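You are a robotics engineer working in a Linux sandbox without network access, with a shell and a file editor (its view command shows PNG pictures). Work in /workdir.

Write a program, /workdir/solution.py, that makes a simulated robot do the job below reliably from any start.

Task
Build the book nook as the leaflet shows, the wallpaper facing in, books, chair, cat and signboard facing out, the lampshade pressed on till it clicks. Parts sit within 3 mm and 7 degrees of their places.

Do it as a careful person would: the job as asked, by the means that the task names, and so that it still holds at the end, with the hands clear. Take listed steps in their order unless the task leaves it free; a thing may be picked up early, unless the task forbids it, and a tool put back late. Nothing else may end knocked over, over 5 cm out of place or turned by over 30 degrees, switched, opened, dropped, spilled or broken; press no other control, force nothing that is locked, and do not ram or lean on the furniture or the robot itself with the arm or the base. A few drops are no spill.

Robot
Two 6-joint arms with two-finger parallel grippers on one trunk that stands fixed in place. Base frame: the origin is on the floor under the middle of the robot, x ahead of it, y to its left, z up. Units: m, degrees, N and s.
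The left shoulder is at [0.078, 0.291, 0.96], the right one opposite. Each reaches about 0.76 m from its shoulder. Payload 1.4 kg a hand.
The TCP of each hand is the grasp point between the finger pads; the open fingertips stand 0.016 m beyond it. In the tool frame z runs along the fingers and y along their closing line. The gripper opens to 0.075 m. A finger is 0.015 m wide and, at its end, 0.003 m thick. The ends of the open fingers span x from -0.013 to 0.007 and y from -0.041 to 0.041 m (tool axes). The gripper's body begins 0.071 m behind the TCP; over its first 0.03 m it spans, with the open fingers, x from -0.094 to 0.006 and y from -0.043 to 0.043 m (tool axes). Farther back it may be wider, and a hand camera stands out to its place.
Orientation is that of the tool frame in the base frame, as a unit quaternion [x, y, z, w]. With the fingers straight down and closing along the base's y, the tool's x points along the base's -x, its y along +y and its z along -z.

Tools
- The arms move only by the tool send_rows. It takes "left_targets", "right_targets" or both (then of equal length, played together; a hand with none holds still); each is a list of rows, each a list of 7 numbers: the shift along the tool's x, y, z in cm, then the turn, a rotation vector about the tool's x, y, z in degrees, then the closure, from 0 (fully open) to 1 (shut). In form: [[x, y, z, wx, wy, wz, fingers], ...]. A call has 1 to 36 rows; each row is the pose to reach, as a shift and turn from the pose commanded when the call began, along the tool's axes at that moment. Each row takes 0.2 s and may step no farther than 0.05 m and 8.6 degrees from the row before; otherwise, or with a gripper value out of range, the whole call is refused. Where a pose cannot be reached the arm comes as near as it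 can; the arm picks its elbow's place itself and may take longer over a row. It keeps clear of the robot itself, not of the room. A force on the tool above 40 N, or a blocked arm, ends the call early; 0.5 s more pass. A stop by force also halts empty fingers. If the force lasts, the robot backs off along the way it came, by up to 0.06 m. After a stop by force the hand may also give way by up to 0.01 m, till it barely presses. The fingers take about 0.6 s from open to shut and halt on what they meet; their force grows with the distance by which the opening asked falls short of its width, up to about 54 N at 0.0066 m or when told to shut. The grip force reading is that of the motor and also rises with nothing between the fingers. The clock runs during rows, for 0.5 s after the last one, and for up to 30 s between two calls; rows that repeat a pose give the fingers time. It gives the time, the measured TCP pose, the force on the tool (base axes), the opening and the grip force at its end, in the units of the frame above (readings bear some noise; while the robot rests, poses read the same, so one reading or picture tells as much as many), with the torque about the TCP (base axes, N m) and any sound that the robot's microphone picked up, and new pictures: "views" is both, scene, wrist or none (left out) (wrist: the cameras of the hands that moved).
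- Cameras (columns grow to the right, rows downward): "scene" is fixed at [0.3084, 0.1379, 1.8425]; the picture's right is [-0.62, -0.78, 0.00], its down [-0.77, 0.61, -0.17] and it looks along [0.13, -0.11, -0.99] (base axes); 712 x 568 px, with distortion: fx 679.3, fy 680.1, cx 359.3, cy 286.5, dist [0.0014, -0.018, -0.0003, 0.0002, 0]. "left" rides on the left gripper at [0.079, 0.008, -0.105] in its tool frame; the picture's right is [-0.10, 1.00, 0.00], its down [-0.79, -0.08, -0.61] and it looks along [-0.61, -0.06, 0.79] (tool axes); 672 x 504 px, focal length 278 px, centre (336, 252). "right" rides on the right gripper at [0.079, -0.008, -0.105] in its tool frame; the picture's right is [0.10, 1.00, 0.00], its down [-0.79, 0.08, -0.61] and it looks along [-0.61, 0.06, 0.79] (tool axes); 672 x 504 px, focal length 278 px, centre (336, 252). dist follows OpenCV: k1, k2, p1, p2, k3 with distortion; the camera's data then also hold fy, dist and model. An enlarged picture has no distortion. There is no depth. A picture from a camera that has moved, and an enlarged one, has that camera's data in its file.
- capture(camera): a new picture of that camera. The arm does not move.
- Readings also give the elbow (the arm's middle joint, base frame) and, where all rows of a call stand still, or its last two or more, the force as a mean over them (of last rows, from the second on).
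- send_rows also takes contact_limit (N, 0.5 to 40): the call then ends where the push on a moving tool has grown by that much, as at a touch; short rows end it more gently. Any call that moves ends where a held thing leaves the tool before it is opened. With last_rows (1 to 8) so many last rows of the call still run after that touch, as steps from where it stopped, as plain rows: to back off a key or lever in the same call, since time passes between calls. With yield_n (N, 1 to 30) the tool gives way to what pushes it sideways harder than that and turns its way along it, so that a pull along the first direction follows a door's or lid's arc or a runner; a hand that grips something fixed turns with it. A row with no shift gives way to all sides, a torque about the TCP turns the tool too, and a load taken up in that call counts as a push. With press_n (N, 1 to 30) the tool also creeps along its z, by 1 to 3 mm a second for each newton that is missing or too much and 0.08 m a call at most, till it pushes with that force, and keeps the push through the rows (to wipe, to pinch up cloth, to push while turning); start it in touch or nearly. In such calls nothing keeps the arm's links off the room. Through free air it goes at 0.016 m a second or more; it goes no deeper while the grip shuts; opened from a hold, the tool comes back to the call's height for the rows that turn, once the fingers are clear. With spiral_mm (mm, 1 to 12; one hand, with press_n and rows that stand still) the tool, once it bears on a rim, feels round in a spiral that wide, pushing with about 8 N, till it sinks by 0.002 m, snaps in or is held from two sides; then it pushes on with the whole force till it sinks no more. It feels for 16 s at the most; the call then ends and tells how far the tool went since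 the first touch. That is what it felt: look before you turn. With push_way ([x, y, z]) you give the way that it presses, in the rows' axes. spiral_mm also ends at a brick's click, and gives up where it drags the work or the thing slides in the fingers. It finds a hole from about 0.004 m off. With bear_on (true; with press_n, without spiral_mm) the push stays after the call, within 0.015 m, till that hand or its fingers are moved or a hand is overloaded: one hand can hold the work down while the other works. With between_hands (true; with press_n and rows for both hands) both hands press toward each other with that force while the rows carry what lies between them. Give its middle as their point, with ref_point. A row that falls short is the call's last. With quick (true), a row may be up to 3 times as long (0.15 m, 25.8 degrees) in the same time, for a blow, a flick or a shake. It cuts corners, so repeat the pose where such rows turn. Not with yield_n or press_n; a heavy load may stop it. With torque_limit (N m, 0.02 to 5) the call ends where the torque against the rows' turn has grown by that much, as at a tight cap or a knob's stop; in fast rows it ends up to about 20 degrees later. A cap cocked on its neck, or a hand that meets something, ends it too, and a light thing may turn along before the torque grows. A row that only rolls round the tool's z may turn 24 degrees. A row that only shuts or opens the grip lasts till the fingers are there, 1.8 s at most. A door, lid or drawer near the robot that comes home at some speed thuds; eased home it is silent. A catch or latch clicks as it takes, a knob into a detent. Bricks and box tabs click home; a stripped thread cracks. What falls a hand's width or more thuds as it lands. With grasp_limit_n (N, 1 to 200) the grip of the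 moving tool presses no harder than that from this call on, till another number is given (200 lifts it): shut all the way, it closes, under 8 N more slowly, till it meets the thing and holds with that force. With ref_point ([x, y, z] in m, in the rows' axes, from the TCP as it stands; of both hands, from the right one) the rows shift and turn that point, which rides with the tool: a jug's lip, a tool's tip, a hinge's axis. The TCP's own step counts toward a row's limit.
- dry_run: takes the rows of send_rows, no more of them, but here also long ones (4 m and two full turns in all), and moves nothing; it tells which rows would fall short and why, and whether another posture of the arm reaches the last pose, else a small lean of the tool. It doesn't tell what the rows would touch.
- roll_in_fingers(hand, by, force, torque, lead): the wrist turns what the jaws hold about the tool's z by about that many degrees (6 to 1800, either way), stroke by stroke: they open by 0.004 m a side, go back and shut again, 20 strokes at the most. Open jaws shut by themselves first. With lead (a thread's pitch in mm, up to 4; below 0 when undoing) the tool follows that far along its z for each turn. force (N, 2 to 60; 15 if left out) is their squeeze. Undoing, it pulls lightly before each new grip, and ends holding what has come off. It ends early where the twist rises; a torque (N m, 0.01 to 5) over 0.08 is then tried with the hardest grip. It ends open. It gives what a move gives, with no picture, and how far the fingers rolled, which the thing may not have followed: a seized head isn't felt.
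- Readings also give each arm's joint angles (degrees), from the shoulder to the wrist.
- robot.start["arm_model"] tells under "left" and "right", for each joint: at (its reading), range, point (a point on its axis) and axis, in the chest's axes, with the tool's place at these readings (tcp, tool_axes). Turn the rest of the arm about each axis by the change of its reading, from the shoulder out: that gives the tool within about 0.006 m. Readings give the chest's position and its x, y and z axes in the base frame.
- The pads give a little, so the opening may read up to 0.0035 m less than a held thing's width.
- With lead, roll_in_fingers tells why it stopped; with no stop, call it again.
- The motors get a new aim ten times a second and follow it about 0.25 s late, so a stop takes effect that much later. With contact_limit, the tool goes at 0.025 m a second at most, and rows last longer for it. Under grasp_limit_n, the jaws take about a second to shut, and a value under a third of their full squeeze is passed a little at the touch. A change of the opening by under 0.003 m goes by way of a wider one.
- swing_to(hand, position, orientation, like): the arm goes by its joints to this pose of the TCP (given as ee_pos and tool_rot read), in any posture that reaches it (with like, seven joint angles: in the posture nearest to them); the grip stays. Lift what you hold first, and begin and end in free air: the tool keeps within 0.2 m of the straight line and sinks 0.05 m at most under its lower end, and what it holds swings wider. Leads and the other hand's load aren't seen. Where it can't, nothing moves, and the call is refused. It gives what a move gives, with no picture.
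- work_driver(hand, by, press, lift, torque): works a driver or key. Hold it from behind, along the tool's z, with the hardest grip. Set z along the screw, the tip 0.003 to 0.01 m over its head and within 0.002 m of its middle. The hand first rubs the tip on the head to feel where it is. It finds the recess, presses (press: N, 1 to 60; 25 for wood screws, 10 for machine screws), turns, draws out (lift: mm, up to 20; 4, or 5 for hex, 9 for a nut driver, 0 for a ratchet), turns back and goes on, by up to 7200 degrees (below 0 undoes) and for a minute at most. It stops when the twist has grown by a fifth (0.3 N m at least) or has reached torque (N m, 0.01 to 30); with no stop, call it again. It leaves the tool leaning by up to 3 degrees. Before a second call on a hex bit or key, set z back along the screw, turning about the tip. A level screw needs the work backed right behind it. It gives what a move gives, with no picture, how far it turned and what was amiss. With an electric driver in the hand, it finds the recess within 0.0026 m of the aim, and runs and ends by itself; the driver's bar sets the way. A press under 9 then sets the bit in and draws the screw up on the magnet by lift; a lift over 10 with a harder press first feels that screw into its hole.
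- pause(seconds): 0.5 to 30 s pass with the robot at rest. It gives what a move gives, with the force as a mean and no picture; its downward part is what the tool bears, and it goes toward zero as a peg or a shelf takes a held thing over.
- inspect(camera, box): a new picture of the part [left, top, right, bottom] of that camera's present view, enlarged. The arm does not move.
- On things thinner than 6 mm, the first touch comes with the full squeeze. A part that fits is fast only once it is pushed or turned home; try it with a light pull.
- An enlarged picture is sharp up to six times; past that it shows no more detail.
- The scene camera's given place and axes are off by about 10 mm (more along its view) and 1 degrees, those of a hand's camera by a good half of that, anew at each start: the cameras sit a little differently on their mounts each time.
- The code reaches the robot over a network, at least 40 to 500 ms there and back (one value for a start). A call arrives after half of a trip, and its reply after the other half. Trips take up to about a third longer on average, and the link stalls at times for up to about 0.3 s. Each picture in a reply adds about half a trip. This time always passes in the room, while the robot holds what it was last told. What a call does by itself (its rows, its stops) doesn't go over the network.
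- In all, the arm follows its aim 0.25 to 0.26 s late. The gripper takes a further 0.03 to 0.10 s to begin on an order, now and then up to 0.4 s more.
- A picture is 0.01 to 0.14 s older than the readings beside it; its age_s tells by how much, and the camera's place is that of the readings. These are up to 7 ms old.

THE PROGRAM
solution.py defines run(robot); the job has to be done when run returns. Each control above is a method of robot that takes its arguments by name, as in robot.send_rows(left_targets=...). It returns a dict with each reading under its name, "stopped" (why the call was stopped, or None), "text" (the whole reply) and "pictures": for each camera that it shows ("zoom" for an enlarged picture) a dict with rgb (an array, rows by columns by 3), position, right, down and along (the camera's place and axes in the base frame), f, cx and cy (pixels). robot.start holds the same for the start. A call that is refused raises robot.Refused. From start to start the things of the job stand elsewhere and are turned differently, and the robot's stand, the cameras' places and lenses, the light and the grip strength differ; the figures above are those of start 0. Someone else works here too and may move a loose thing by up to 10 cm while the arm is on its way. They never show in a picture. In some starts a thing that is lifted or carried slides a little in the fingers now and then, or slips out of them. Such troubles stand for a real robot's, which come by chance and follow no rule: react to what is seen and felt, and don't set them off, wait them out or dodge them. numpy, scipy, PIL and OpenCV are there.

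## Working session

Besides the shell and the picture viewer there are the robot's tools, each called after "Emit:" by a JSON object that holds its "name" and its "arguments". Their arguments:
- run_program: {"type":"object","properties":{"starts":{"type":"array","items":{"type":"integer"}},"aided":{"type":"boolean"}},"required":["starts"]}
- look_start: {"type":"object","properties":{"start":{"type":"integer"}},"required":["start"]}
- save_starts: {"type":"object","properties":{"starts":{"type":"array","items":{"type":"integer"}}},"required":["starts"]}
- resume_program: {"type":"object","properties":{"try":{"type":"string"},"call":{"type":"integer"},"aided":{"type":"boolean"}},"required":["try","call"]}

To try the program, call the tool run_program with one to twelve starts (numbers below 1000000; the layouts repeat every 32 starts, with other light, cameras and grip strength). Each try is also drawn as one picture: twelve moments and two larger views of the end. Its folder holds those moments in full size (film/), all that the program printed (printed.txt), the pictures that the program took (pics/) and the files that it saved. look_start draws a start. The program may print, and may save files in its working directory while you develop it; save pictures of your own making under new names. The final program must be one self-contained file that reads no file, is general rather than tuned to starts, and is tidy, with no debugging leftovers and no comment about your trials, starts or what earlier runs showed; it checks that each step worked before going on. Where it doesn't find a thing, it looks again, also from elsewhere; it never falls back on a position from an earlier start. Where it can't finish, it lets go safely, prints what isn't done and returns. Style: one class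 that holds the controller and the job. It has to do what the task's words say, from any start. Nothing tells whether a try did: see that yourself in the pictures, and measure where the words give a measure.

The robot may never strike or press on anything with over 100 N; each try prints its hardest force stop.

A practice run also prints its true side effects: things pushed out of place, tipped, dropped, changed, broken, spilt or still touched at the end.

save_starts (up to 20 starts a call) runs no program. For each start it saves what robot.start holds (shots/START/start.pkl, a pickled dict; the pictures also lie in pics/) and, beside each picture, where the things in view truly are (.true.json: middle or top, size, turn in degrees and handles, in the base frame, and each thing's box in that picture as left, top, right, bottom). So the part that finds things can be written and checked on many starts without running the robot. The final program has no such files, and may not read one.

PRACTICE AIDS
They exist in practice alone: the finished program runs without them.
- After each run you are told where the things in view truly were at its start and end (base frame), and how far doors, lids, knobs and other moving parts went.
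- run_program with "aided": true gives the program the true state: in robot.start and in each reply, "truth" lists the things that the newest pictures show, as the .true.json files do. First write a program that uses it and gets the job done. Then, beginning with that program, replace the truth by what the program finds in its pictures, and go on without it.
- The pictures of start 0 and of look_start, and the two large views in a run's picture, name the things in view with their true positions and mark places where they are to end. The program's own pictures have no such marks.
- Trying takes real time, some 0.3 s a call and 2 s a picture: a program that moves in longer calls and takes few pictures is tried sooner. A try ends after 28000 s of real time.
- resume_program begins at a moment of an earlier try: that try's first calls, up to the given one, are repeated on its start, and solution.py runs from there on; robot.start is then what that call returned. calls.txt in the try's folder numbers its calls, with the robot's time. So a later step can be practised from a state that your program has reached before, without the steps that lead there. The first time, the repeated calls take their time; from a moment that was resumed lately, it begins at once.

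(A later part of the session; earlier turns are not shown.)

```bash
cd /workdir && wc -l src/*.py && cat mk.sh && cat tmp/ed.py && cat src/geom.py src/vision.py
```

```text
   208 src/arm.py
   133 src/belief.py
   174 src/eyes.py
    93 src/geom.py
  1174 src/job.py
   274 src/kit.py
   248 src/room.py
   298 src/vision.py
  2602 total
#!/bin/bash
cat src/geom.py src/vision.py src/kit.py src/belief.py src/arm.py $(ls src/room.py src/eyes.py src/plan.py src/job.py 2>/dev/null) $(for e in "$@"; do echo exp/$e.py; done) > solution.py; python3 -m py_compile solution.py; date
def sub(path,a,b,cnt=1):
    path='/workdir/'+path; s=open(path).read(); assert s.count(a)>=1,(path,a); open(path,'w').write(s.replace(a,b) if cnt==0 else s.replace(a,b,cnt))
def between(path,a,b,new):
    path='/workdir/'+path; s=open(path).read(); i=s.index(a); j=s.index(b,i) if b else len(s); open(path,'w').write(s[:i]+new+s[j:])
J,A,R,K,Y,V,B='src/job.py','src/arm.py','src/room.py','src/kit.py','src/eyes.py','src/vision.py','src/belief.py'
import functools
import itertools
import math
from types import SimpleNamespace

import cv2
import numpy as np
from scipy import ndimage
from scipy.spatial import ConvexHull
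from scipy.spatial.transform import Rotation

RAD = math.pi / 180
MM = 0.001
UP = np.array([0.0, 0.0, 1.0])


def pose(rotation=None, position=(0, 0, 0)):
    T = np.eye(4)
    if rotation is not None:
        T[:3, :3] = rotation
    T[:3, 3] = position
    return T


def shift(x=0.0, y=0.0, z=0.0):
    return pose(None, (x, y, z))


def turn(axis, angle):
    c, s = math.cos(angle), math.sin(angle)
    i, j = (axis + 1) % 3, (axis + 2) % 3
    T = np.eye(4)
    T[i, i], T[i, j], T[j, i], T[j, j] = c, -s, s, c
    return T


def upright(x, y, z, yaw):
    return shift(x, y, z) @ turn(2, yaw)


def inv(T):
    return pose(T[:3, :3].T, -T[:3, :3].T @ T[:3, 3])


def apply(T, points):
    return np.asarray(points) @ T[:3, :3].T + T[:3, 3]


def from_vector(v):
    """Pose from a shift and a rotation vector."""
    return pose(cv2.Rodrigues(np.array(v[3:6], float))[0], v[:3])


def from_vectors(vectors):
    poses = np.tile(np.eye(4), (len(vectors), 1, 1))
    poses[:, :3, 3] = vectors[:, :3]
    if vectors.shape[1] > 3:
        poses[:, :3, :3] = Rotation.from_rotvec(vectors[:, 3:]).as_matrix()
    return poses


def to_vector(T):
    return np.r_[T[:3, 3], Rotation.from_matrix(T[:3, :3]).as_rotvec()]


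def blend(A, B, s):
    return A @ from_vector(s * to_vector(inv(A) @ B))


def yaw_of(T):
    return math.atan2(T[1, 0], T[0, 0])


def tilt_of(T):
    return math.acos(min(1.0, T[2, 2]))


def wrap(angle):
    return (angle + math.pi) % (2 * math.pi) - math.pi


def is_off(A, B, millimetres, degrees):
    """Whether two poses differ by more than this, seen from above."""
    return math.dist(A[:2, 3], B[:2, 3]) > millimetres * MM or abs(yaw_of(inv(A) @ B)) > degrees * RAD


def unit(v):
    return v / np.maximum(np.linalg.norm(v, axis=-1, keepdims=True), 1e-12)


def tool_pose(position, heading, lean):
    """Fingers down and leaning toward the heading; the closing line stays level."""
    return shift(*position) @ turn(2, heading) @ turn(1, math.pi - lean)


# ---------------------------------------------------------------- solids and pictures

UNKNOWN = (math.nan,) * 3


class Solid:
    """A convex piece, given by its corners in mm. Its paint is a colour, or a function of place and normal."""

    def __init__(self, corners, paint, outline=True):
        points = np.array(corners, float) * MM
        hull = ConvexHull(points)
        self.points, self.paint = points[hull.vertices], paint
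        self.planes = hull.equations[np.unique(np.round(hull.equations, 5) + 0.0, axis=0, return_index=True)[1]]
        self.centre = (points.min(0) + points.max(0)) / 2
        self.radius = np.linalg.norm(points - self.centre, axis=1).max()
        edges = []
        for face, (tri, others) in enumerate(zip(hull.simplices, hull.neighbors)):
            for k, other in enumerate(others):
                n, m = hull.equations[face, :3], hull.equations[other, :3]
                if outline and other > face and n @ m < 0.9999:
                    edges.append([points[tri[k - 1]], points[tri[k - 2]], n, m])
        self.edges = np.array(edges).reshape(-1, 4, 3)

    def colours(self, points, normals):
        return self.paint(points / MM, normals) if callable(self.paint) else self.paint


def box(xs, ys, zs, paint, outline=True):
    return Solid([(x, y, z) for x in xs for y in ys for z in zs], paint, outline)


def lathe(profile, paint, at=(0, 0), sides=24, outline=True):
    """A convex solid of revolution through the (radius, height) pairs."""
    a = np.arange(sides) * 2 * math.pi / sides
    grow = 2 / (1 + math.cos(math.pi / sides))
    return Solid([(at[0] + grow * r * c, at[1] + grow * r * s, z)
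                  for r, z in profile for c, s in zip(np.cos(a), np.sin(a))], paint, outline)


def rectangle(x, y, width, height):
    return np.array([(-1, -1), (1, -1), (1, 1), (-1, 1), (-1, -1)]) * (width / 2, height / 2) + (x, y)


def ellipse(x, y, a, b):
    t = np.linspace(0, 2 * math.pi, 65)
    return np.c_[x + a * np.cos(t), y + b * np.sin(t)]


def marks(lines, axis, level, side):
    """Lines drawn on the face at this level of an axis, which looks to this side, as edges."""
    normal = side * np.eye(3)[axis]
    lines = [np.insert(np.array(line, float), axis, level, axis=1) * MM for line in lines]
    return np.array([[a, b, normal, normal] for line in lines for a, b in zip(line, line[1:])])


class Shape:
    """Solids and the lines drawn on them. The bulk is what the hands keep clear of."""

    def __init__(self, solids, *drawn, bulk=None):
        self.solids, self.bulk = solids, bulk or solids
        self.edges = np.concatenate([s.edges for s in solids] + list(drawn))
        bend = (self.edges[:, 2] * self.edges[:, 3]).sum(1)
        self.crease = (bend < 0.85) | (bend > 0.99999)
        self.points = np.concatenate([s.points for s in solids])
        self.low, self.high = self.points.min(0), self.points.max(0)
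        self.corners = np.array([(x, y, z) for x in (self.low[0], self.high[0]) for y in (self.low[1], self.high[1])
                                 for z in (self.low[2], self.high[2])])
        self.centres = np.array([s.centre for s in solids])
        self.radii = np.array([s.radius for s in solids])


def shape_cloud(shape):
    """Points along the edges of a shape, some 5 mm apart."""
    ends = np.concatenate([solid.edges[:, :2] for solid in shape.solids])
    points = np.concatenate([np.linspace(a, b, int(np.linalg.norm(b - a) / (5 * MM)) + 2) for a, b in ends] + [shape.points])
    return points[np.unique(np.round(points / (4 * MM)), axis=0, return_index=True)[1]]


class Body:
    def __init__(self, shape, at, name=""):
        self.shape, self.pose, self.name = shape, at, name


def cast(eye, rays, bodies, shrink=0.0):
    """Distance, colour and normal of what each ray meets first."""
    depth = np.full(len(rays), np.inf)
    colour, normal = np.full((len(rays), 3), np.nan), np.zeros((len(rays), 3))
    for body in bodies:
        R = body.pose[:3, :3]
        origin, ways = (eye - body.pose[:3, 3]) @ R, rays @ R
        to = body.shape.centres - origin
        near = (to ** 2).sum(1)[:, None] - (to @ ways.T) ** 2 < body.shape.radii[:, None] ** 2
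        for k in np.flatnonzero(near.any(1)):
            solid, i = body.shape.solids[k], np.flatnonzero(near[k])
            slope = ways[i] @ solid.planes[:, :3].T
            t = -(solid.planes[:, :3] @ origin + solid.planes[:, 3] + shrink) / np.where(slope == 0, 1e-12, slope)
            entries = np.where(slope < 0, t, -np.inf)
            face, enter = entries.argmax(1), entries.max(1)
            hit = (enter > 0) & (enter < np.where(slope >= 0, t, np.inf).min(1)) & (enter < depth[i])
            if hit.any():
                i, n = i[hit], solid.planes[face[hit], :3]
                depth[i], normal[i] = enter[hit], n @ R.T
                colour[i] = solid.colours(origin + ways[i] * enter[hit, None], n)
    return depth, colour, normal


def logs(rgb):
    return np.log(np.asarray(rgb, np.float32) + 8)


def chroma(log_rgb):
    return log_rgb[..., ::2] - log_rgb[..., 1:2]


class View:
    """A picture and the pose of its camera (x right, y down, z along the view)."""

    def __init__(self, picture, at=None, balance=(0, 0, 0)):
        self.rgb = picture["rgb"]
        axes = np.array([picture["right"], picture["down"], picture["along"]]).T
        self.given = pose(Rotation.from_matrix(axes).as_matrix(), picture["position"])
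        self.pose = self.given if at is None else at
        self.f = np.array([picture["f"], picture.get("fy", picture["f"])])
        self.centre = np.array([picture["cx"], picture["cy"]]) - 0.5
        self.size = np.array(self.rgb.shape[1::-1])
        self.balance = np.array(balance, np.float32)
        self.smooth = cv2.GaussianBlur(self.rgb.astype(np.float32), (0, 0), 0.6)

    @property
    def eye(self):
        return self.pose[:3, 3]

    def project(self, points):
        c = (points - self.eye) @ self.pose[:3, :3]
        return c[..., :2] / np.maximum(c[..., 2:], 1e-3) * self.f + self.centre

    def rays(self, pixels):
        d = (np.asarray(pixels) - self.centre) / self.f
        return unit(np.concatenate([d, np.ones_like(d[..., :1])], -1)) @ self.pose[:3, :3].T

    def on_level(self, pixels, z):
        rays = self.rays(pixels)
        return self.eye + rays * (z - self.eye[2]) / rays[..., 2:]

    def inside(self, pixels, margin=3):
        return ((pixels > margin) & (pixels < self.size - 1 - margin)).all(-1)

    def sample(self, pixels):
        p = pixels.astype(np.float32)
        return cv2.remap(self.smooth, p[..., 0], p[..., 1], cv2.INTER_LINEAR, borderMode=cv2.BORDER_REPLICATE)


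def visible_edges(view, targets, others, most):
    """Points on the edges that the view should show: place, pixel, image normal and the colours on both sides."""
    ends = []
    for body in targets:
        edges = body.shape.edges
        sight = unit(apply(inv(body.pose), view.eye) - edges[:, 0])
        one, two = (sight * edges[:, 2]).sum(1), (sight * edges[:, 3]).sum(1)
        keep = (one * two < 0) | (body.shape.crease & (np.minimum(one, two) > 0.12))
        ends.append(apply(body.pose, edges[keep, :2]))
    ends = np.concatenate(ends)
    middle = np.maximum((ends.mean(1) - view.eye) @ view.pose[:3, 2], 0.04)
    sight = unit(ends.mean(1) - view.eye)
    length = np.linalg.norm(np.cross(ends[:, 1] - ends[:, 0], sight), axis=1) * view.f[0] / middle
    total = np.cumsum(length)
    s = np.arange(2, total[-1] if len(total) else 0, 4.0)
    k = np.searchsorted(total, s)
    way = ends[k, 1] - ends[k, 0]
    points = ends[k, 1] - way * ((total[k] - s) / length[k])[:, None]
    keep = np.flatnonzero(view.inside(view.project(points)) & ((points - view.eye) @ view.pose[:3, 2] > 0.03))
    keep = keep[np.linspace(0, len(keep) - 1, min(len(keep), most)).astype(int)]
    points, way = points[keep], unit(way[keep])
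    bodies = list(targets) + list(others)
    distance = np.linalg.norm(points - view.eye, axis=1)
    keep = cast(view.eye, unit(points - view.eye), bodies, 0.12 * MM)[0] > distance
    points, way, distance = points[keep], way[keep], distance[keep]
    pixels = view.project(points)
    along = unit(view.project(points + way * 1e-5) - pixels)
    across = along[:, ::-1] * (-1, 1)
    depth, colour, normal = (a.reshape(2, len(points), *a.shape[1:]) for a in cast(
        view.eye, view.rays(np.concatenate([pixels - 2 * across, pixels + 2 * across])), bodies))
    step = 25 * distance / view.f[0]
    same = ((np.nan_to_num(colour[0]) == np.nan_to_num(colour[1])).all(1) & ((normal[0] * normal[1]).sum(1) > 0.9)
            & (np.abs(np.minimum(depth, 9)[0] - np.minimum(depth, 9)[1]) < step))
    keep = ~same & (depth.min(0) > distance - step)
    return points[keep], pixels[keep], across[keep], colour[:, keep]


def edge_candidates(view, pixels, across, colours, reach):
    """Where, across each expected edge, the picture has steps, and how well each fits the expected colours."""
    s = np.arange(-reach - 4, reach + 5)
    line = pixels[:, None] + across[:, None] * s[:, None]
    along = across[:, None, ::-1] * (1, -1)
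    rgb = sum(view.sample(line + along * t) for t in (-2.4, -1.2, 0, 1.2, 2.4)) / 5
    level = logs(rgb) + view.balance
    slope = np.linalg.norm(rgb[:, 4:-2] - rgb[:, 2:-4], axis=2)
    before, at, after = slope[:, :-2], slope[:, 1:-1], slope[:, 2:]
    peak = (at >= before) & (at > after) & view.inside(line[:, 4:-4], 1)
    offset = s[4:-4] + 0.5 * (before - after) / np.minimum(before - 2 * at + after, -1e-6)
    contrast = at / (rgb[:, 4:-4].mean(2) + 40)
    weight = peak * contrast ** 2 / (contrast ** 2 + 0.16 ** 2)
    for seen, wanted in ((level[:, 1:-7], colours[0]), (level[:, 7:-1], colours[1])):
        spread = 0.2 ** 2 + (4 * np.exp(-seen.mean(2))) ** 2
        miss = ((chroma(seen) - chroma(logs(wanted))[:, None]) ** 2).sum(2) / spread
        miss += (np.maximum(np.abs(seen.mean(2) - logs(wanted).mean(1)[:, None]) - 0.6, 0) / 0.35) ** 2
        weight = weight * np.where(np.isnan(miss), 0.7, 0.25 + 0.75 * np.exp(-0.5 * miss))
    best = np.argsort(-weight, axis=1)[:, :2 + reach // 3]
    weight = np.take_along_axis(weight, best, 1)
    return np.where(weight > 0, np.take_along_axis(offset, best, 1), 1e3), weight


class Fit:
    """Lays bodies that move as one onto the edges in a view. The others stay, and may hide them.

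    The unknown is a small shift and turn in the first body's frame, with the covariance expected beforehand.
    Afterwards: motion (base frame), support (share of the plain edges that were found) and count (edge points in sight).
    """

    def __init__(self, view, bodies, covariance, others=()):
        self.view, self.frame, self.bodies, self.others = view, bodies[0].pose, bodies, others
        self.covariance, self.prior = covariance, np.linalg.inv(covariance)
        self.vector = np.zeros(6)
        self.support, self.count, self.evidence, self.plainness = 0.0, 0, np.zeros((6, 6)), None

    @property
    def motion(self):
        return self.frame @ from_vector(self.vector) @ inv(self.frame)

    def gather(self, reach):
        view, motion = self.view, self.motion
        bodies = [Body(body.shape, motion @ body.pose) for body in self.bodies]
        points, pixels, across, colours = visible_edges(view, bodies, self.others, 450 + 50 * len(bodies))
        self.count = len(points)
        if self.count < 12:
            return None
        contrast = np.square(colours[0] - colours[1]).sum(1) / (colours.mean((0, 2)) + 40) ** 2
        self.plainness = np.nan_to_num(np.maximum(contrast / (contrast + 0.3 ** 2), 0.1), nan=0.7)
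        c = (points - view.eye) @ view.pose[:3, :3]
        g = across * view.f / c[:, 2:]
        g = np.c_[g, -(g * c[:, :2]).sum(1) / c[:, 2]] @ view.pose[:3, :3].T
        rows = np.c_[g, np.cross(points - bodies[0].pose[:3, 3], g)] @ np.kron(np.eye(2), self.frame[:3, :3])
        return rows, *edge_candidates(view, pixels, across, colours, reach)

    @staticmethod
    def match(found, step, sigma):
        rows, offsets, weights = found
        return weights * np.exp(-0.5 * ((offsets - (rows @ step)[:, None]) / sigma) ** 2)

    def descend(self, found, step, sigmas):
        rows, offsets, _ = found
        for sigma in sigmas:
            match = self.match(found, step, sigma)
            total = match.sum(1) + 0.08
            trust = min(1.0, 150 / len(rows)) / max(sigma, 0.7) ** 2
            self.evidence = trust * rows.T @ (rows * (match.sum(1) / total)[:, None])
            pull = trust * rows.T @ ((match * offsets).sum(1) / total)
            step = np.linalg.solve(self.evidence + self.prior, pull - self.prior @ self.vector)
        return step

    def merit(self, found, step, sigma):
        v = self.vector + step
        return 60 * np.log(1 + self.match(found, step, sigma).max(1) / 0.15).mean() - 0.5 * v @ self.prior @ v

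    def search(self, reach):
        """Tries the shifts that move the outline by up to so many pixels, and refines the best few."""
        found = self.gather(int(reach * 1.2) + 3)
        if found:
            rows = found[0]
            root = np.linalg.cholesky(self.covariance)
            gain, axes = np.linalg.eigh(root.T @ rows.T @ rows @ root / len(rows))
            axes, gain = root @ axes[:, -3:], np.sqrt(2 * np.maximum(gain[-3:], 1e-9))
            pitch = max(2.0, reach / 7)
            ticks = [np.arange(-n, n + 1) * pitch / g for g in gain for n in [int(min(reach, 3 * g) / pitch)]]
            ticks[0] = ticks[0][np.abs(ticks[0]) * gain[0] < 3.5 * pitch]
            steps = np.stack(np.meshgrid(*ticks), -1).reshape(-1, 3) @ axes.T
            few = [a[::max(1, len(rows) // 150)] for a in found]
            order = list(np.argsort([-self.merit(few, step, 0.8 * pitch) for step in steps]))
            tried = []
            while order and len(tried) < 5:
                first = steps[order[0]]
                tried.append(self.descend(found, first, np.geomspace(1.2 * pitch, 1.0, 14)))
                order = [k for k in order if np.sqrt(np.mean((few[0] @ (steps[k] - first)) ** 2)) > 1.2 * pitch]
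            self.vector = self.vector + max(tried, key=lambda step: self.merit(found, step, 1.2))
        return self.refine()

    def refine(self, rounds=((7, 2.5), (4, 1.2))):
        for reach, sigma in rounds:
            found = self.gather(reach)
            if not found:
                self.support = 0.0
                return self
            step = self.descend(found, np.zeros(6), np.geomspace(sigma, 0.8, 8))
            self.vector = self.vector + step
            self.support = np.average(np.minimum(self.match(found, step, 1.0).max(1) / 0.25, 1), weights=self.plainness)
        return self
```

```bash
cd /workdir && cat src/kit.py src/belief.py
```

```text
# ---------------------------------------------------------------- the kit, in mm; the front of a part is its -y

TABLE_Z = 0.74
PLY, SLOT, TAB, PEG, BOARD, SHELF, WALL = 4.9, 5.4, 9.0, 4.5, 15.0, 30.0, 120.0
MAT, OAK, BIRCH, CHAR, CUT = (125, 150, 120), (210, 155, 87), (215, 175, 118), (38, 30, 22), (85, 65, 50)
BRASS, WALNUT, OCHRE, BLACK = (115, 95, 25), (82, 60, 43), (160, 115, 42), (30, 30, 30)
FLOOR_PEGS = [(-56, 43), (-20, 43), (56, 42), (10, 14), (30, 14), (-28, -8), (20, -28)]


def peg(x, y, z, paint=(190, 150, 100)):
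    return lathe([(2.5, z), (2.5, z + 2.4), (1.9, z + 3.8), (0.8, z + PEG)], paint, (x, y), 12)


def coat(ground, axis, side, *areas, rest=None):
    """Paint with convex areas of other colours on the faces that look to this side of an axis."""
    def paint(points, normals):
        colour = np.tile(np.array(ground, float), (len(points), 1))
        flat = np.delete(points, axis, axis=1)
        for line, shade in areas:
            way, to = np.diff(line, axis=0), flat[:, None] - line[:-1]
            colour[(way[:, 0] * to[..., 1] >= way[:, 1] * to[..., 0]).all(1)] = shade
        away = normals[:, axis] * side < 0.5
        colour[away] = ground if rest is None else rest(normals[away])
        return colour
    return paint


def plywood(ground=(150, 115, 70), *areas):
    return coat(ground, 1, -1, *areas, rest=lambda n: np.where(n[:, 1:2] > 0.5, (150, 115, 70), CUT))


def plate(outline, paint):
    return Solid([(x, y, z) for x, z in outline for y in (-PLY / 2, PLY / 2)], paint)


def mirrored(outline):
    return [(side * x, z) for x, z in outline for side in (-1, 1)]


def tab(x, width, z=0.0, length=-TAB):
    end = z + length
    half = [(width / 2, z), (width / 2, end - math.copysign(1.3, length)), (width / 2 - 1.3, end)]
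    return plate(np.array(mirrored(half)) + (x, 0), plywood())


def rounded(width, low, high, radius):
    corners = ((1, high - radius), (-1, high - radius), (-1, low + radius), (1, low + radius))
    line = [(side * (width / 2 - radius) + radius * math.cos(a), z + radius * math.sin(a))
            for k, (side, z) in enumerate(corners) for a in (k + np.arange(5) / 4) * math.pi / 2]
    return np.array(line + line[:1])


def cushion(xs, ys, zs, radius=3.1):
    a = np.radians([0, 30, 60, 90])
    ways = np.array([(math.cos(u) * math.cos(v), math.sin(u) * math.cos(v), math.sin(v)) for u in a for v in a])
    return Solid(np.concatenate([(x, y, z) + radius * (ways - 1) * (i, j, k) for x, i in zip(xs, (-1, 1))
                                 for y, j in zip(ys, (-1, 1)) for z, k in zip(zs, (-1, 1))]), OCHRE)


def tube(path, radius, paint):
    """A bent rod through these (x, z) points."""
    t, points = np.radians(range(0, 360, 30)), np.insert(np.array(path, float), 1, 0, axis=1)
    rings = [radius * (np.outer(np.cos(t), np.cross(unit(way), (0, 1, 0))) + np.outer(np.sin(t), (0, 1, 0)))
             for way in np.diff(points, axis=0)]
    return [Solid(np.r_[a + ring, b + ring], paint) for a, b, ring in zip(points, points[1:], rings)]


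def board(length, width, colour, areas=(), pegs=()):
    """A floor plate or rack: a dark cut edge over a paler base."""
    xs, ys = (-length / 2, length / 2), (-width / 2, width / 2)
    top = box(xs, ys, (-10, 0), coat(colour, 2, 1, *areas, rest=lambda n: CHAR))
    solids = [top, box(xs, ys, (-BOARD, -10), UNKNOWN, False)] + [peg(x, y, 0) for x, y in pegs]
    return Shape(solids, *([marks([line for line, _ in areas], 2, 0, 1)] if areas else []))


def floor_shape():
    red = (187, 76, 61)
    rug = [(ellipse(7, -10, 46 - inset, 36 - inset), colour) for inset, colour in
           ((0, red), (4.1, (245, 220, 160)), (5.8, red), (9.5, (85, 105, 105)), (12.4, red))]
    slots = [(x, 60, 20.9, SLOT) for x in (-40, 40)] + [(x, y, SLOT, 20.9) for x in (-75, 75) for y in (-35, 35)]
    slots += [(-50, -46, 16.9, SLOT), (20, -60, 12.9, SLOT), (56, -60, 12.9, SLOT)]
    return board(170, 140, OAK, rug + [(rectangle(*slot), CHAR) for slot in slots], FLOOR_PEGS)


def shelf_shape(colour, pegs):
    books = rectangle(0, 17.05, 51, 19.9)
    case = box((-28, 28), (-9.95, 9.95), (0, SHELF), coat(colour, 1, -1, (books, UNKNOWN)))
    return Shape([case] + [peg(x, 0, SHELF) for x in pegs], marks([books], 1, -9.95, -1))


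def turned(colour, *profiles, top=None, sides=24):
    return Shape([lathe(profile, colour, sides=sides) for profile in profiles] + ([top] if top else []))


def chair_shape():
    return Shape([box((-18.1, 18.1), (-15, 15), (0, 5.5), (60, 42, 30)), cushion((-17, 17), (8.5, 16.1), (5.5, 42)),
                  cushion((-12.1, 12.1), (-16, 9.2), (5.5, 16)), cushion((-19.1, -12.1), (-15, 12.3), (5.5, 25.2)),
                  cushion((12.1, 19.1), (-15, 12.3), (5.5, 25.2))])


def plant_shape():
    return Shape([lathe([(6.75, 0), (8.4, 11.2), (7.5, 11.7)], (105, 60, 38)),
                  lathe([(6.1, 12), (8.3, 15.6), (8.3, 19.1), (7.2, 21.5), (3.5, 24.4)], (80, 120, 60), sides=16)])


def teapot_shape():
    china = (185, 186, 175)
    belly = lathe([(6.65, 0), (8.27, 5), (8.12, 9.3), (7.48, 10.8), (4.8, 13.5), (0.1, 17)], china)
    return Shape([belly] + tube([(-7, 4.6), (-11.2, 5), (-11.2, 11.2), (-6, 11.75)], 0.8, china)
                 + tube([(7, 6.6), (10.4, 7.9), (12.05, 12.2)], 1.2, china))


def wall_shape(width, tabs, paper, frame, inner, top_tabs=(-45, 45)):
    areas = [(rectangle(0, 17, width + 2, 36), (65, 45, 25)), frame, inner]
    solids = [plate(rectangle(0, 60, width, 120), plywood(paper, *areas))]
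    solids += [tab(x, 20) for x in (-tabs, tabs)] + [tab(x, 14, 120, 8) for x in top_tabs]
    return Shape(solids, marks([[(-width / 2, 35), (width / 2, 35)], frame[0], inner[0]], 1, -PLY / 2, -1))


def sign_shape():
    ink, lines = (38, 32, 42), [rounded(96 - 2 * inset, inset, 26 - inset, 4.2 - inset / 2) for inset in (1.45, 2.5)]
    face = plate(rounded(96, 0, 26, 4.2), plywood(ink, (lines[0], (130, 110, 70)), (lines[1], ink)))
    return Shape([face, tab(0, 30)], marks(lines, 1, -PLY / 2, -1))


def railing_shape():
    paint = plywood((125, 102, 65))
    bars = [(0, 2.6, 56, 5.2), (0, 23.6, 56, 5)] + [(x, 13.15, 5, 15.9) for x in (-13, 0, 13)]
    bars += [(x, 13.15, 4.5, 15.9) for x in (-25.75, 25.75)]
    return Shape([plate(rectangle(*bar), paint) for bar in bars] + [tab(x, 12) for x in (-18, 18)])


def cat_shape():
    belly = np.maximum(ellipse(0, 8, 5.1, 9), (-9, 0))
    paint = plywood((150, 92, 35), (belly, (150, 138, 112)))
    body = mirrored([(11.9, 0), (13.5, 8.2), (12.9, 13.9), (10.5, 20), (6.2, 24.5)])
    head = mirrored([(6.2, 24.5), (8.3, 27), (8.9, 29.8), (8.2, 35.9), (3.2, 37.3)])
    ears = [[(8.2 * side, 35.9), (8 * side, 41.9), (3.2 * side, 37.3)] for side in (-1, 1)]
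    return Shape([plate(outline, paint) for outline in [body, head] + ears] + [tab(0, 16)],
                 marks([belly[np.r_[-10:0, 1:43]]], 1, -PLY / 2, -1))


def beam_shape():
    slots = [rectangle(x, 0, 5.5, 15.2) for x in (-75, 75)] + [rectangle(0, 0, 31, 5.5)]
    paint = coat((125, 90, 70), 2, 1, *[(slot, UNKNOWN) for slot in slots], rest=lambda n: (60, 42, 32))
    return Shape([box((-85, 85), (-12, 12), (0, 8.8), paint)], marks(slots, 2, 8.8, 1))


def leaflet_shape():
    card = [(x, y + back, z) for x in (-210, 210) for y, z in ((0, 0), (148.5, 257.2)) for back in (0, 2)]
    prop = [(x, y, z) for x in (-208, 208) for y, z in ((5, 0), (175, 0), (150, 250))]
    steps = [box((-210, 210), (y, 175), (0, min(1.75 * y + 35, 258)), UNKNOWN) for y in range(0, 150, 15)]
    return Shape([Solid(card, (215, 215, 195)), Solid(prop, UNKNOWN, False)], bulk=steps)


PAD, TIP = np.array([-1.5, 0, 11]) * MM, np.array([3.5, 0, 15.5]) * MM
FINGER_END = np.array([[6.5, 0, 16], [-6, 0, 16]]) * MM
LEANS = (-22.5, -15, -7.5, 0, 7.5, 15, 22.5, 30, 37.5, 43, 47, 50, 53)
DETOUR = 7.0
ALONG, ACROSS, AROUND = (0, 180), (90, 270), range(0, 360, 15)
LIFT = (np.eye(4), shift(z=28 * MM))


def slanted(side, across, height, slant, swing=0.0):
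    """A plate off its seat toward one side and leaning that way, with the ends of its tabs at this place."""
    return (shift(0, side * across * MM, (height - TAB) * MM) @ turn(2, swing * RAD) @ turn(0, -side * slant * RAD)
            @ shift(z=TAB * MM))


def grips(point, width, headings=AROUND, skews=(0,), pad=PAD, extra=0.0, lowest=1.5):
    """Ways to take a part at a point where it is this wide. A skewed hand turns the part as it shuts."""
    return [SimpleNamespace(point=np.array(point) * MM, width=width * MM, heading=heading, skew=skew, pad=pad,
                            cost=extra, lowest=min(lowest, point[2]) * MM) for heading in headings for skew in skews]


def peg_grips():
    pairs = [(np.array(a), np.array(b)) for a, b in itertools.combinations(FLOOR_PEGS, 2) if 30 < math.dist(a, b) < 55]
    return [grip for a, b in pairs for grip in grips((*(a + b) / 2, 0), math.dist(a, b) + 5,
            math.atan2(*(b - a)[::-1]) / RAD + np.array(ACROSS), pad=TIP, extra=np.linalg.norm(a + b) / 80)]


class Kind:
    """A thing of the kit: its shape, the hand's poses to hold it, and its seat (x, y, z, turn) on the floor plate.

    Symmetry is how many of its turns look the same, 0 for a round part. Depth is how far it sinks into its seat.
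    Holds of one family leave the part in the hand in the same way.
    """

    def __init__(self, name, shape, ways=(), seat=(0, 0, 0, 0), on=(), symmetry=1, depth=PEG):
        self.name, self.shape, self.on, self.symmetry, self.depth = name, shape, on, symmetry, depth * MM
        self.seat = upright(*np.array(seat[:3]) * MM, seat[3] * RAD)
        self.turns = np.array([turn(2, a * RAD) for a in range(0, 360, 360 // symmetry if symmetry else 15)])
        self.cloud, self.outward = shape_cloud(shape), 1 if name.endswith("wall") else -1
        self.way_in = LIFT + ((slanted(self.outward, 4, 9, 8.5),) if depth == TAB else ())
        self.grips, holds, families, spans, costs = [], [], [], [], []
        for grip, lean in itertools.product(ways, LEANS):
            hold = tool_pose(grip.point, (grip.heading + grip.skew) * RAD, lean * RAD) @ shift(*-grip.pad)
            hold[2, 3] += max(0, grip.lowest - apply(hold, FINGER_END)[:, 2].min())
            self.grips.append(grip)
            holds.append(hold)
            costs.append(grip.cost + ((lean - 12) / 25) ** 2)
            families.append((*grip.point, grip.width, lean, grip.heading % (360 / symmetry) if symmetry else 0))
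            x, y, z = apply(inv(hold), self.cloud).T
            between = (x < 10 * MM) & (x > 0.9 * np.minimum(z, 0) - 24 * MM)
            spans.append(round(2 * np.abs(y[between]).max(), 3) if grip.skew else grip.width)
        self.holds, self.spans, self.costs = np.array(holds), np.array(spans), np.array(costs)
        self.skews = np.array([abs(grip.skew) / 8 for grip in self.grips])
        self.square = self.skews == 0
        self.coarse = self.square & np.array([grip.heading % 30 != 15 for grip in self.grips], bool)
        self.families = np.unique(np.array(families), axis=0, return_inverse=True)[1].ravel() if ways else None

    def by_family(self, costs):
        """The least of the holds' costs in each family, along the last axis."""
        order = np.argsort(self.families, kind="stable")
        return np.minimum.reduceat(costs[..., order], np.flatnonzero(np.diff(self.families[order], prepend=-1)), -1)


def kit():
    """The leaflet, the two racks, the floor plate and then the parts in the leaflet's order."""
    skews = (0, -13, 13, -26, 26)
    shelf = grips((0, 0, 21), 20, ALONG, skews) + grips((0, 0, 21), 56, ACROSS, skews, extra=0.3)
    chair = grips((0, 0, 17), 38.2, ACROSS, skews) + grips((0, 0, 12), 32, ALONG, skews, extra=1)
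    wall = [grip for x in (0, -25, 25) for grip in grips((x, 0, 107), PLY, ALONG, extra=abs(x) / 50)]
    lamp = turned(BRASS, [(9.8, 0), (9.8, 5.3), (4.45, 8.6)], [(4.45, 8.6), (4.45, 29.6)],
                  [(4.45, 29.6), (5.85, 34.2), (5.85, 47.6), (4.45, 52.3)], [(4.45, 52.3), (4.45, 62)],
                  top=peg(0, 0, 62, BRASS))
    shade = turned((205, 185, 135), [(12.9, 0), (13.7, 0.7), (13.3, 4.6), (9.2, 19.1)], sides=32)
    stool = turned((52, 98, 90), [(9.1, 0), (10.5, 12), (8, 15)])
    leg = turned(WALNUT, [(9.8, 0), (9.9, 5.5), (4.15, 9)], [(4.15, 9), (4.15, 11.4)],
                 [(4.15, 11.4), (6.5, 13.7), (6.5, 24)], top=peg(0, 0, 24))
    disc = turned((195, 155, 100), [(16.2, 0), (17, 8.6)], top=peg(0, 0, 8.6), sides=32)
    window = wall_shape(144, 40, (125, 115, 85), (rectangle(33, 77, 46, 62), (40, 30, 22)),
                        (rectangle(33, 77, 40.4, 56.4), (80, 100, 115)), ())
    picture = wall_shape(125, 35, (35, 70, 45), (rectangle(-6.5, 78.8, 40, 42.5), (130, 85, 30)),
                         (rectangle(-6.5, 78.8, 34.6, 37.1), (130, 120, 95)))
    clock = wall_shape(125, 35, (115, 48, 36), (ellipse(0, 82, 16, 16), (45, 35, 25)),
                       (ellipse(0, 82, 13.6, 13.6), (170, 170, 145)))
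    beam, side_walls = (beam_shape(), grips((0, 0, 7), 24, ALONG, lowest=3.2)), ("picture wall", "clock wall")
    teapot = grips((0, 0, 9), 16.9, [heading for heading in AROUND if not 50 < heading % 180 < 130])
    teapot += grips((0, 0, 9), 16.9, (30, 210), (30, 45)) + grips((0, 0, 9), 16.9, (150, 330), (-30, -45))
    return [
        Kind("leaflet", leaflet_shape()),
        Kind("wall rack", board(160, 120, BIRCH)),
        Kind("small rack", board(260, 50, BIRCH)),
        Kind("floor", floor_shape(), peg_grips()),
        Kind("red shelf", shelf_shape((130, 52, 45), (-18, 18)), shelf, (-38, 43, 0, 0)),
        Kind("green shelf", shelf_shape((52, 92, 56), (-18, 18)), shelf, (-38, 43, SHELF, 0), ["red shelf"]),
        Kind("blue shelf", shelf_shape((48, 66, 102), (0,)), shelf, (-38, 43, 2 * SHELF, 0), ["green shelf"]),
        Kind("pot plant", plant_shape(), grips((0, 0, 13), 17), (-38, 43, 3 * SHELF, 0), ["blue shelf"], 0),
        Kind("lamp stand", lamp, grips((0, 0, 40), 11.9), (56, 42, 0, 0), symmetry=0),
        Kind("lampshade", shade, grips((0, 0, 6), 27), (56, 42, 62, 0), ["lamp stand"], 0),
        Kind("armchair", chair_shape(), chair, (20, 14, 0, 0)),
        Kind("footstool", stool, grips((0, 0, 11), 21), (20, -28, 0, 0), symmetry=0),
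        Kind("table leg", leg, grips((0, 0, 19), 13), (-28, -8, 0, 0), symmetry=0),
        Kind("table disc", disc, grips((0, 0, 7), 34), (-28, -8, 24, 0), ["table leg"], 0),
        Kind("teapot", teapot_shape(), teapot, (-28, -8, 32.6, 0), ["table disc"]),
        Kind("railing", railing_shape(), grips((0, 0, 18), PLY, ALONG), (38, -60, 0, 0), depth=TAB),
        Kind("cat", cat_shape(), grips((0, 0, 24), PLY, ALONG), (-50, -46, 0, 0), depth=TAB),
        Kind("window wall", window, wall, (0, 60, 0, 0), depth=TAB),
        Kind("picture wall", picture, wall, (-75, 0, 0, 90), depth=TAB),
        Kind("clock wall", clock, wall + grips((0, 0, 107), PLY, ALONG, skews[1:], extra=2 * DETOUR), (75, 0, 0, -90), depth=TAB),
        Kind("back beam", *beam, (0, 45, 120, 0), side_walls, 2, 8),
        Kind("front beam", *beam, (0, -45, 120, 0), side_walls, 2, 8),
        Kind("signboard", sign_shape(), grips((0, 0, 16), PLY, ALONG), (0, -45, 128.8, 0), ["front beam"], depth=TAB),
    ]


RACKED = {"clock wall": ("wall rack", 0, -42), "picture wall": ("wall rack", 0, 0), "window wall": ("wall rack", 0, 42),
          "signboard": ("small rack", -70, 0), "railing": ("small rack", 35.5, 0), "cat": ("small rack", 107.5, 0)}
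BACKDROP = Body(Shape([box((-200, 1400), (-1000, 1200), (600, 660), MAT, False)]), np.eye(4))
ROBOT_STAND = Body(Shape([box((-100, 175), (-430, 430), (700, 850), UNKNOWN, False)]
                         + [lathe([(102, 850), (102, 1250)], UNKNOWN, (60, y), 12, False) for y in (-300, 300)]), np.eye(4))


# ---------------------------------------------------------------- what is known of the places

def slight(T):
    """Shift and rotation vector of a pose that is nearly none."""
    return np.array([*T[:3, 3], (T[2, 1] - T[1, 2]) / 2, (T[0, 2] - T[2, 0]) / 2, (T[1, 0] - T[0, 1]) / 2])


def spread(level, height, tilt, yaw):
    """Six deviations from millimetres and degrees."""
    return np.array([level * MM, level * MM, height * MM, tilt * RAD, tilt * RAD, yaw * RAD])


def as_root(deviations):
    """The root of a covariance, from itself or from six independent deviations."""
    return np.diag(deviations) if np.ndim(deviations) == 1 else deviations


class Belief:
    """One Kalman filter over the errors of the arms, the cameras and the things' poses, in named blocks."""

    def __init__(self):
        self.blocks, self.mean, self.covariance = {}, np.zeros(0), np.zeros((0, 0))

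    def __getitem__(self, key):
        return self.mean[self.blocks[key]]

    def reset(self, key, deviations):
        if key not in self.blocks:
            self.blocks[key] = slice(len(self.mean), len(self.mean) + len(deviations))
            self.mean = np.pad(self.mean, (0, len(deviations)))
            self.covariance = np.pad(self.covariance, (0, len(deviations)))
        self.fade(key, np.zeros(len(deviations)), deviations)

    def fade(self, key, kept, deviations):
        """Keeps these shares of a block's values and adds new errors of these sizes."""
        block, root = self.blocks[key], as_root(deviations)
        self.mean[block] *= kept
        self.covariance[block] *= np.reshape(kept, (-1, 1))
        self.covariance[:, block] *= kept
        self.covariance[block, block] += root @ root.T

    def linear(self, function, keys):
        """A pose that depends on these blocks, and its derivative in its own frame."""
        T = function()
        back, slope = inv(T), np.zeros((6, len(self.mean)))
        for key in set(keys):
            for i in range(self.blocks[key].start, self.blocks[key].stop):
                self.mean[i] += 1e-5
                slope[:, i] = slight(back @ function()) / 1e-5
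                self.mean[i] -= 1e-5
        return T, slope

    def variance(self, slope):
        return slope @ self.covariance @ slope.T

    def replace(self, key, slope):
        """Makes a block the error of a pose with this derivative."""
        block, cross, own = self.blocks[key], slope @ self.covariance, self.variance(slope)
        self.mean[block] = 0
        self.covariance[block], self.covariance[:, block] = cross, cross.T
        self.covariance[block, block] = own

    def learn(self, slope, information, pull):
        """Takes in a measurement, given as its information matrix and that matrix times its value."""
        cross = self.covariance @ slope.T
        gain = cross @ np.linalg.inv(np.eye(len(slope)) + information @ slope @ cross)
        self.mean += gain @ pull
        self.covariance -= gain @ information @ cross.T
        self.covariance = (self.covariance + self.covariance.T) / 2


class Thing:
    """A thing of the kit where it is believed to be: on the table, on another thing or in a hand."""

    def __init__(self, kind, belief):
        self.kind, self.name, self.shape, self.belief = kind, kind.name, kind.shape, belief
        self.parent, self.local, self.seated = None, None, False
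        self.mishaps = np.zeros((2, len(kind.holds)))
        belief.reset(self.name, np.ones(6))

    @property
    def known(self):
        return self.local is not None and getattr(self.parent, "known", True)

    @property
    def keys(self):
        return [self.name] + (self.parent.keys if self.parent else [])

    @property
    def relative(self):
        return self.local @ from_vector(self.belief[self.name])

    @property
    def pose(self):
        return self.parent.pose @ self.relative if self.parent else self.relative

    @property
    def body(self):
        return Body(self.shape, self.pose, self.name)

    @property
    def leaning(self):
        """How far a wall's top stands behind its foot."""
        return -WALL * MM * self.relative[2, 1]

    def put(self, parent, local, deviations):
        """Starts afresh from a pose in the parent's frame."""
        self.parent, self.local = parent, local
        self.belief.reset(self.name, deviations)

    def hand_over(self, parent):
        """Changes the parent, and keeps the pose and all that is known of it."""
        local, slope = self.belief.linear(lambda: inv(parent.pose) @ self.pose if parent else self.pose,
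                                          self.keys + (parent.keys if parent else []))
        self.parent, self.local = parent, local
        self.belief.replace(self.name, slope)

    def loosen(self, deviations):
        self.belief.fade(self.name, np.ones(6), deviations)

    def in_grip(self, *deviations):
        """How millimetres along and degrees about the tool's axes, at the finger pads, move the held thing."""
        pad = inv(self.relative) @ shift(*PAD)
        axes = np.block([[pad[:3, :3], np.cross(pad[:3, 3], pad[:3, :3].T).T], [np.zeros((3, 3)), pad[:3, :3]]])
        return axes * deviations * np.repeat((MM, RAD), 3)

    def settle(self):
        """Takes the thing to stand on the table, under the place where it is."""
        at = self.pose
        self.put(None, upright(*at[:2, 3], TABLE_Z - self.shape.low[2], yaw_of(at)),
                 spread(2, 0.3, 0.05, 2 if self.kind.symmetry else 0.05))
```

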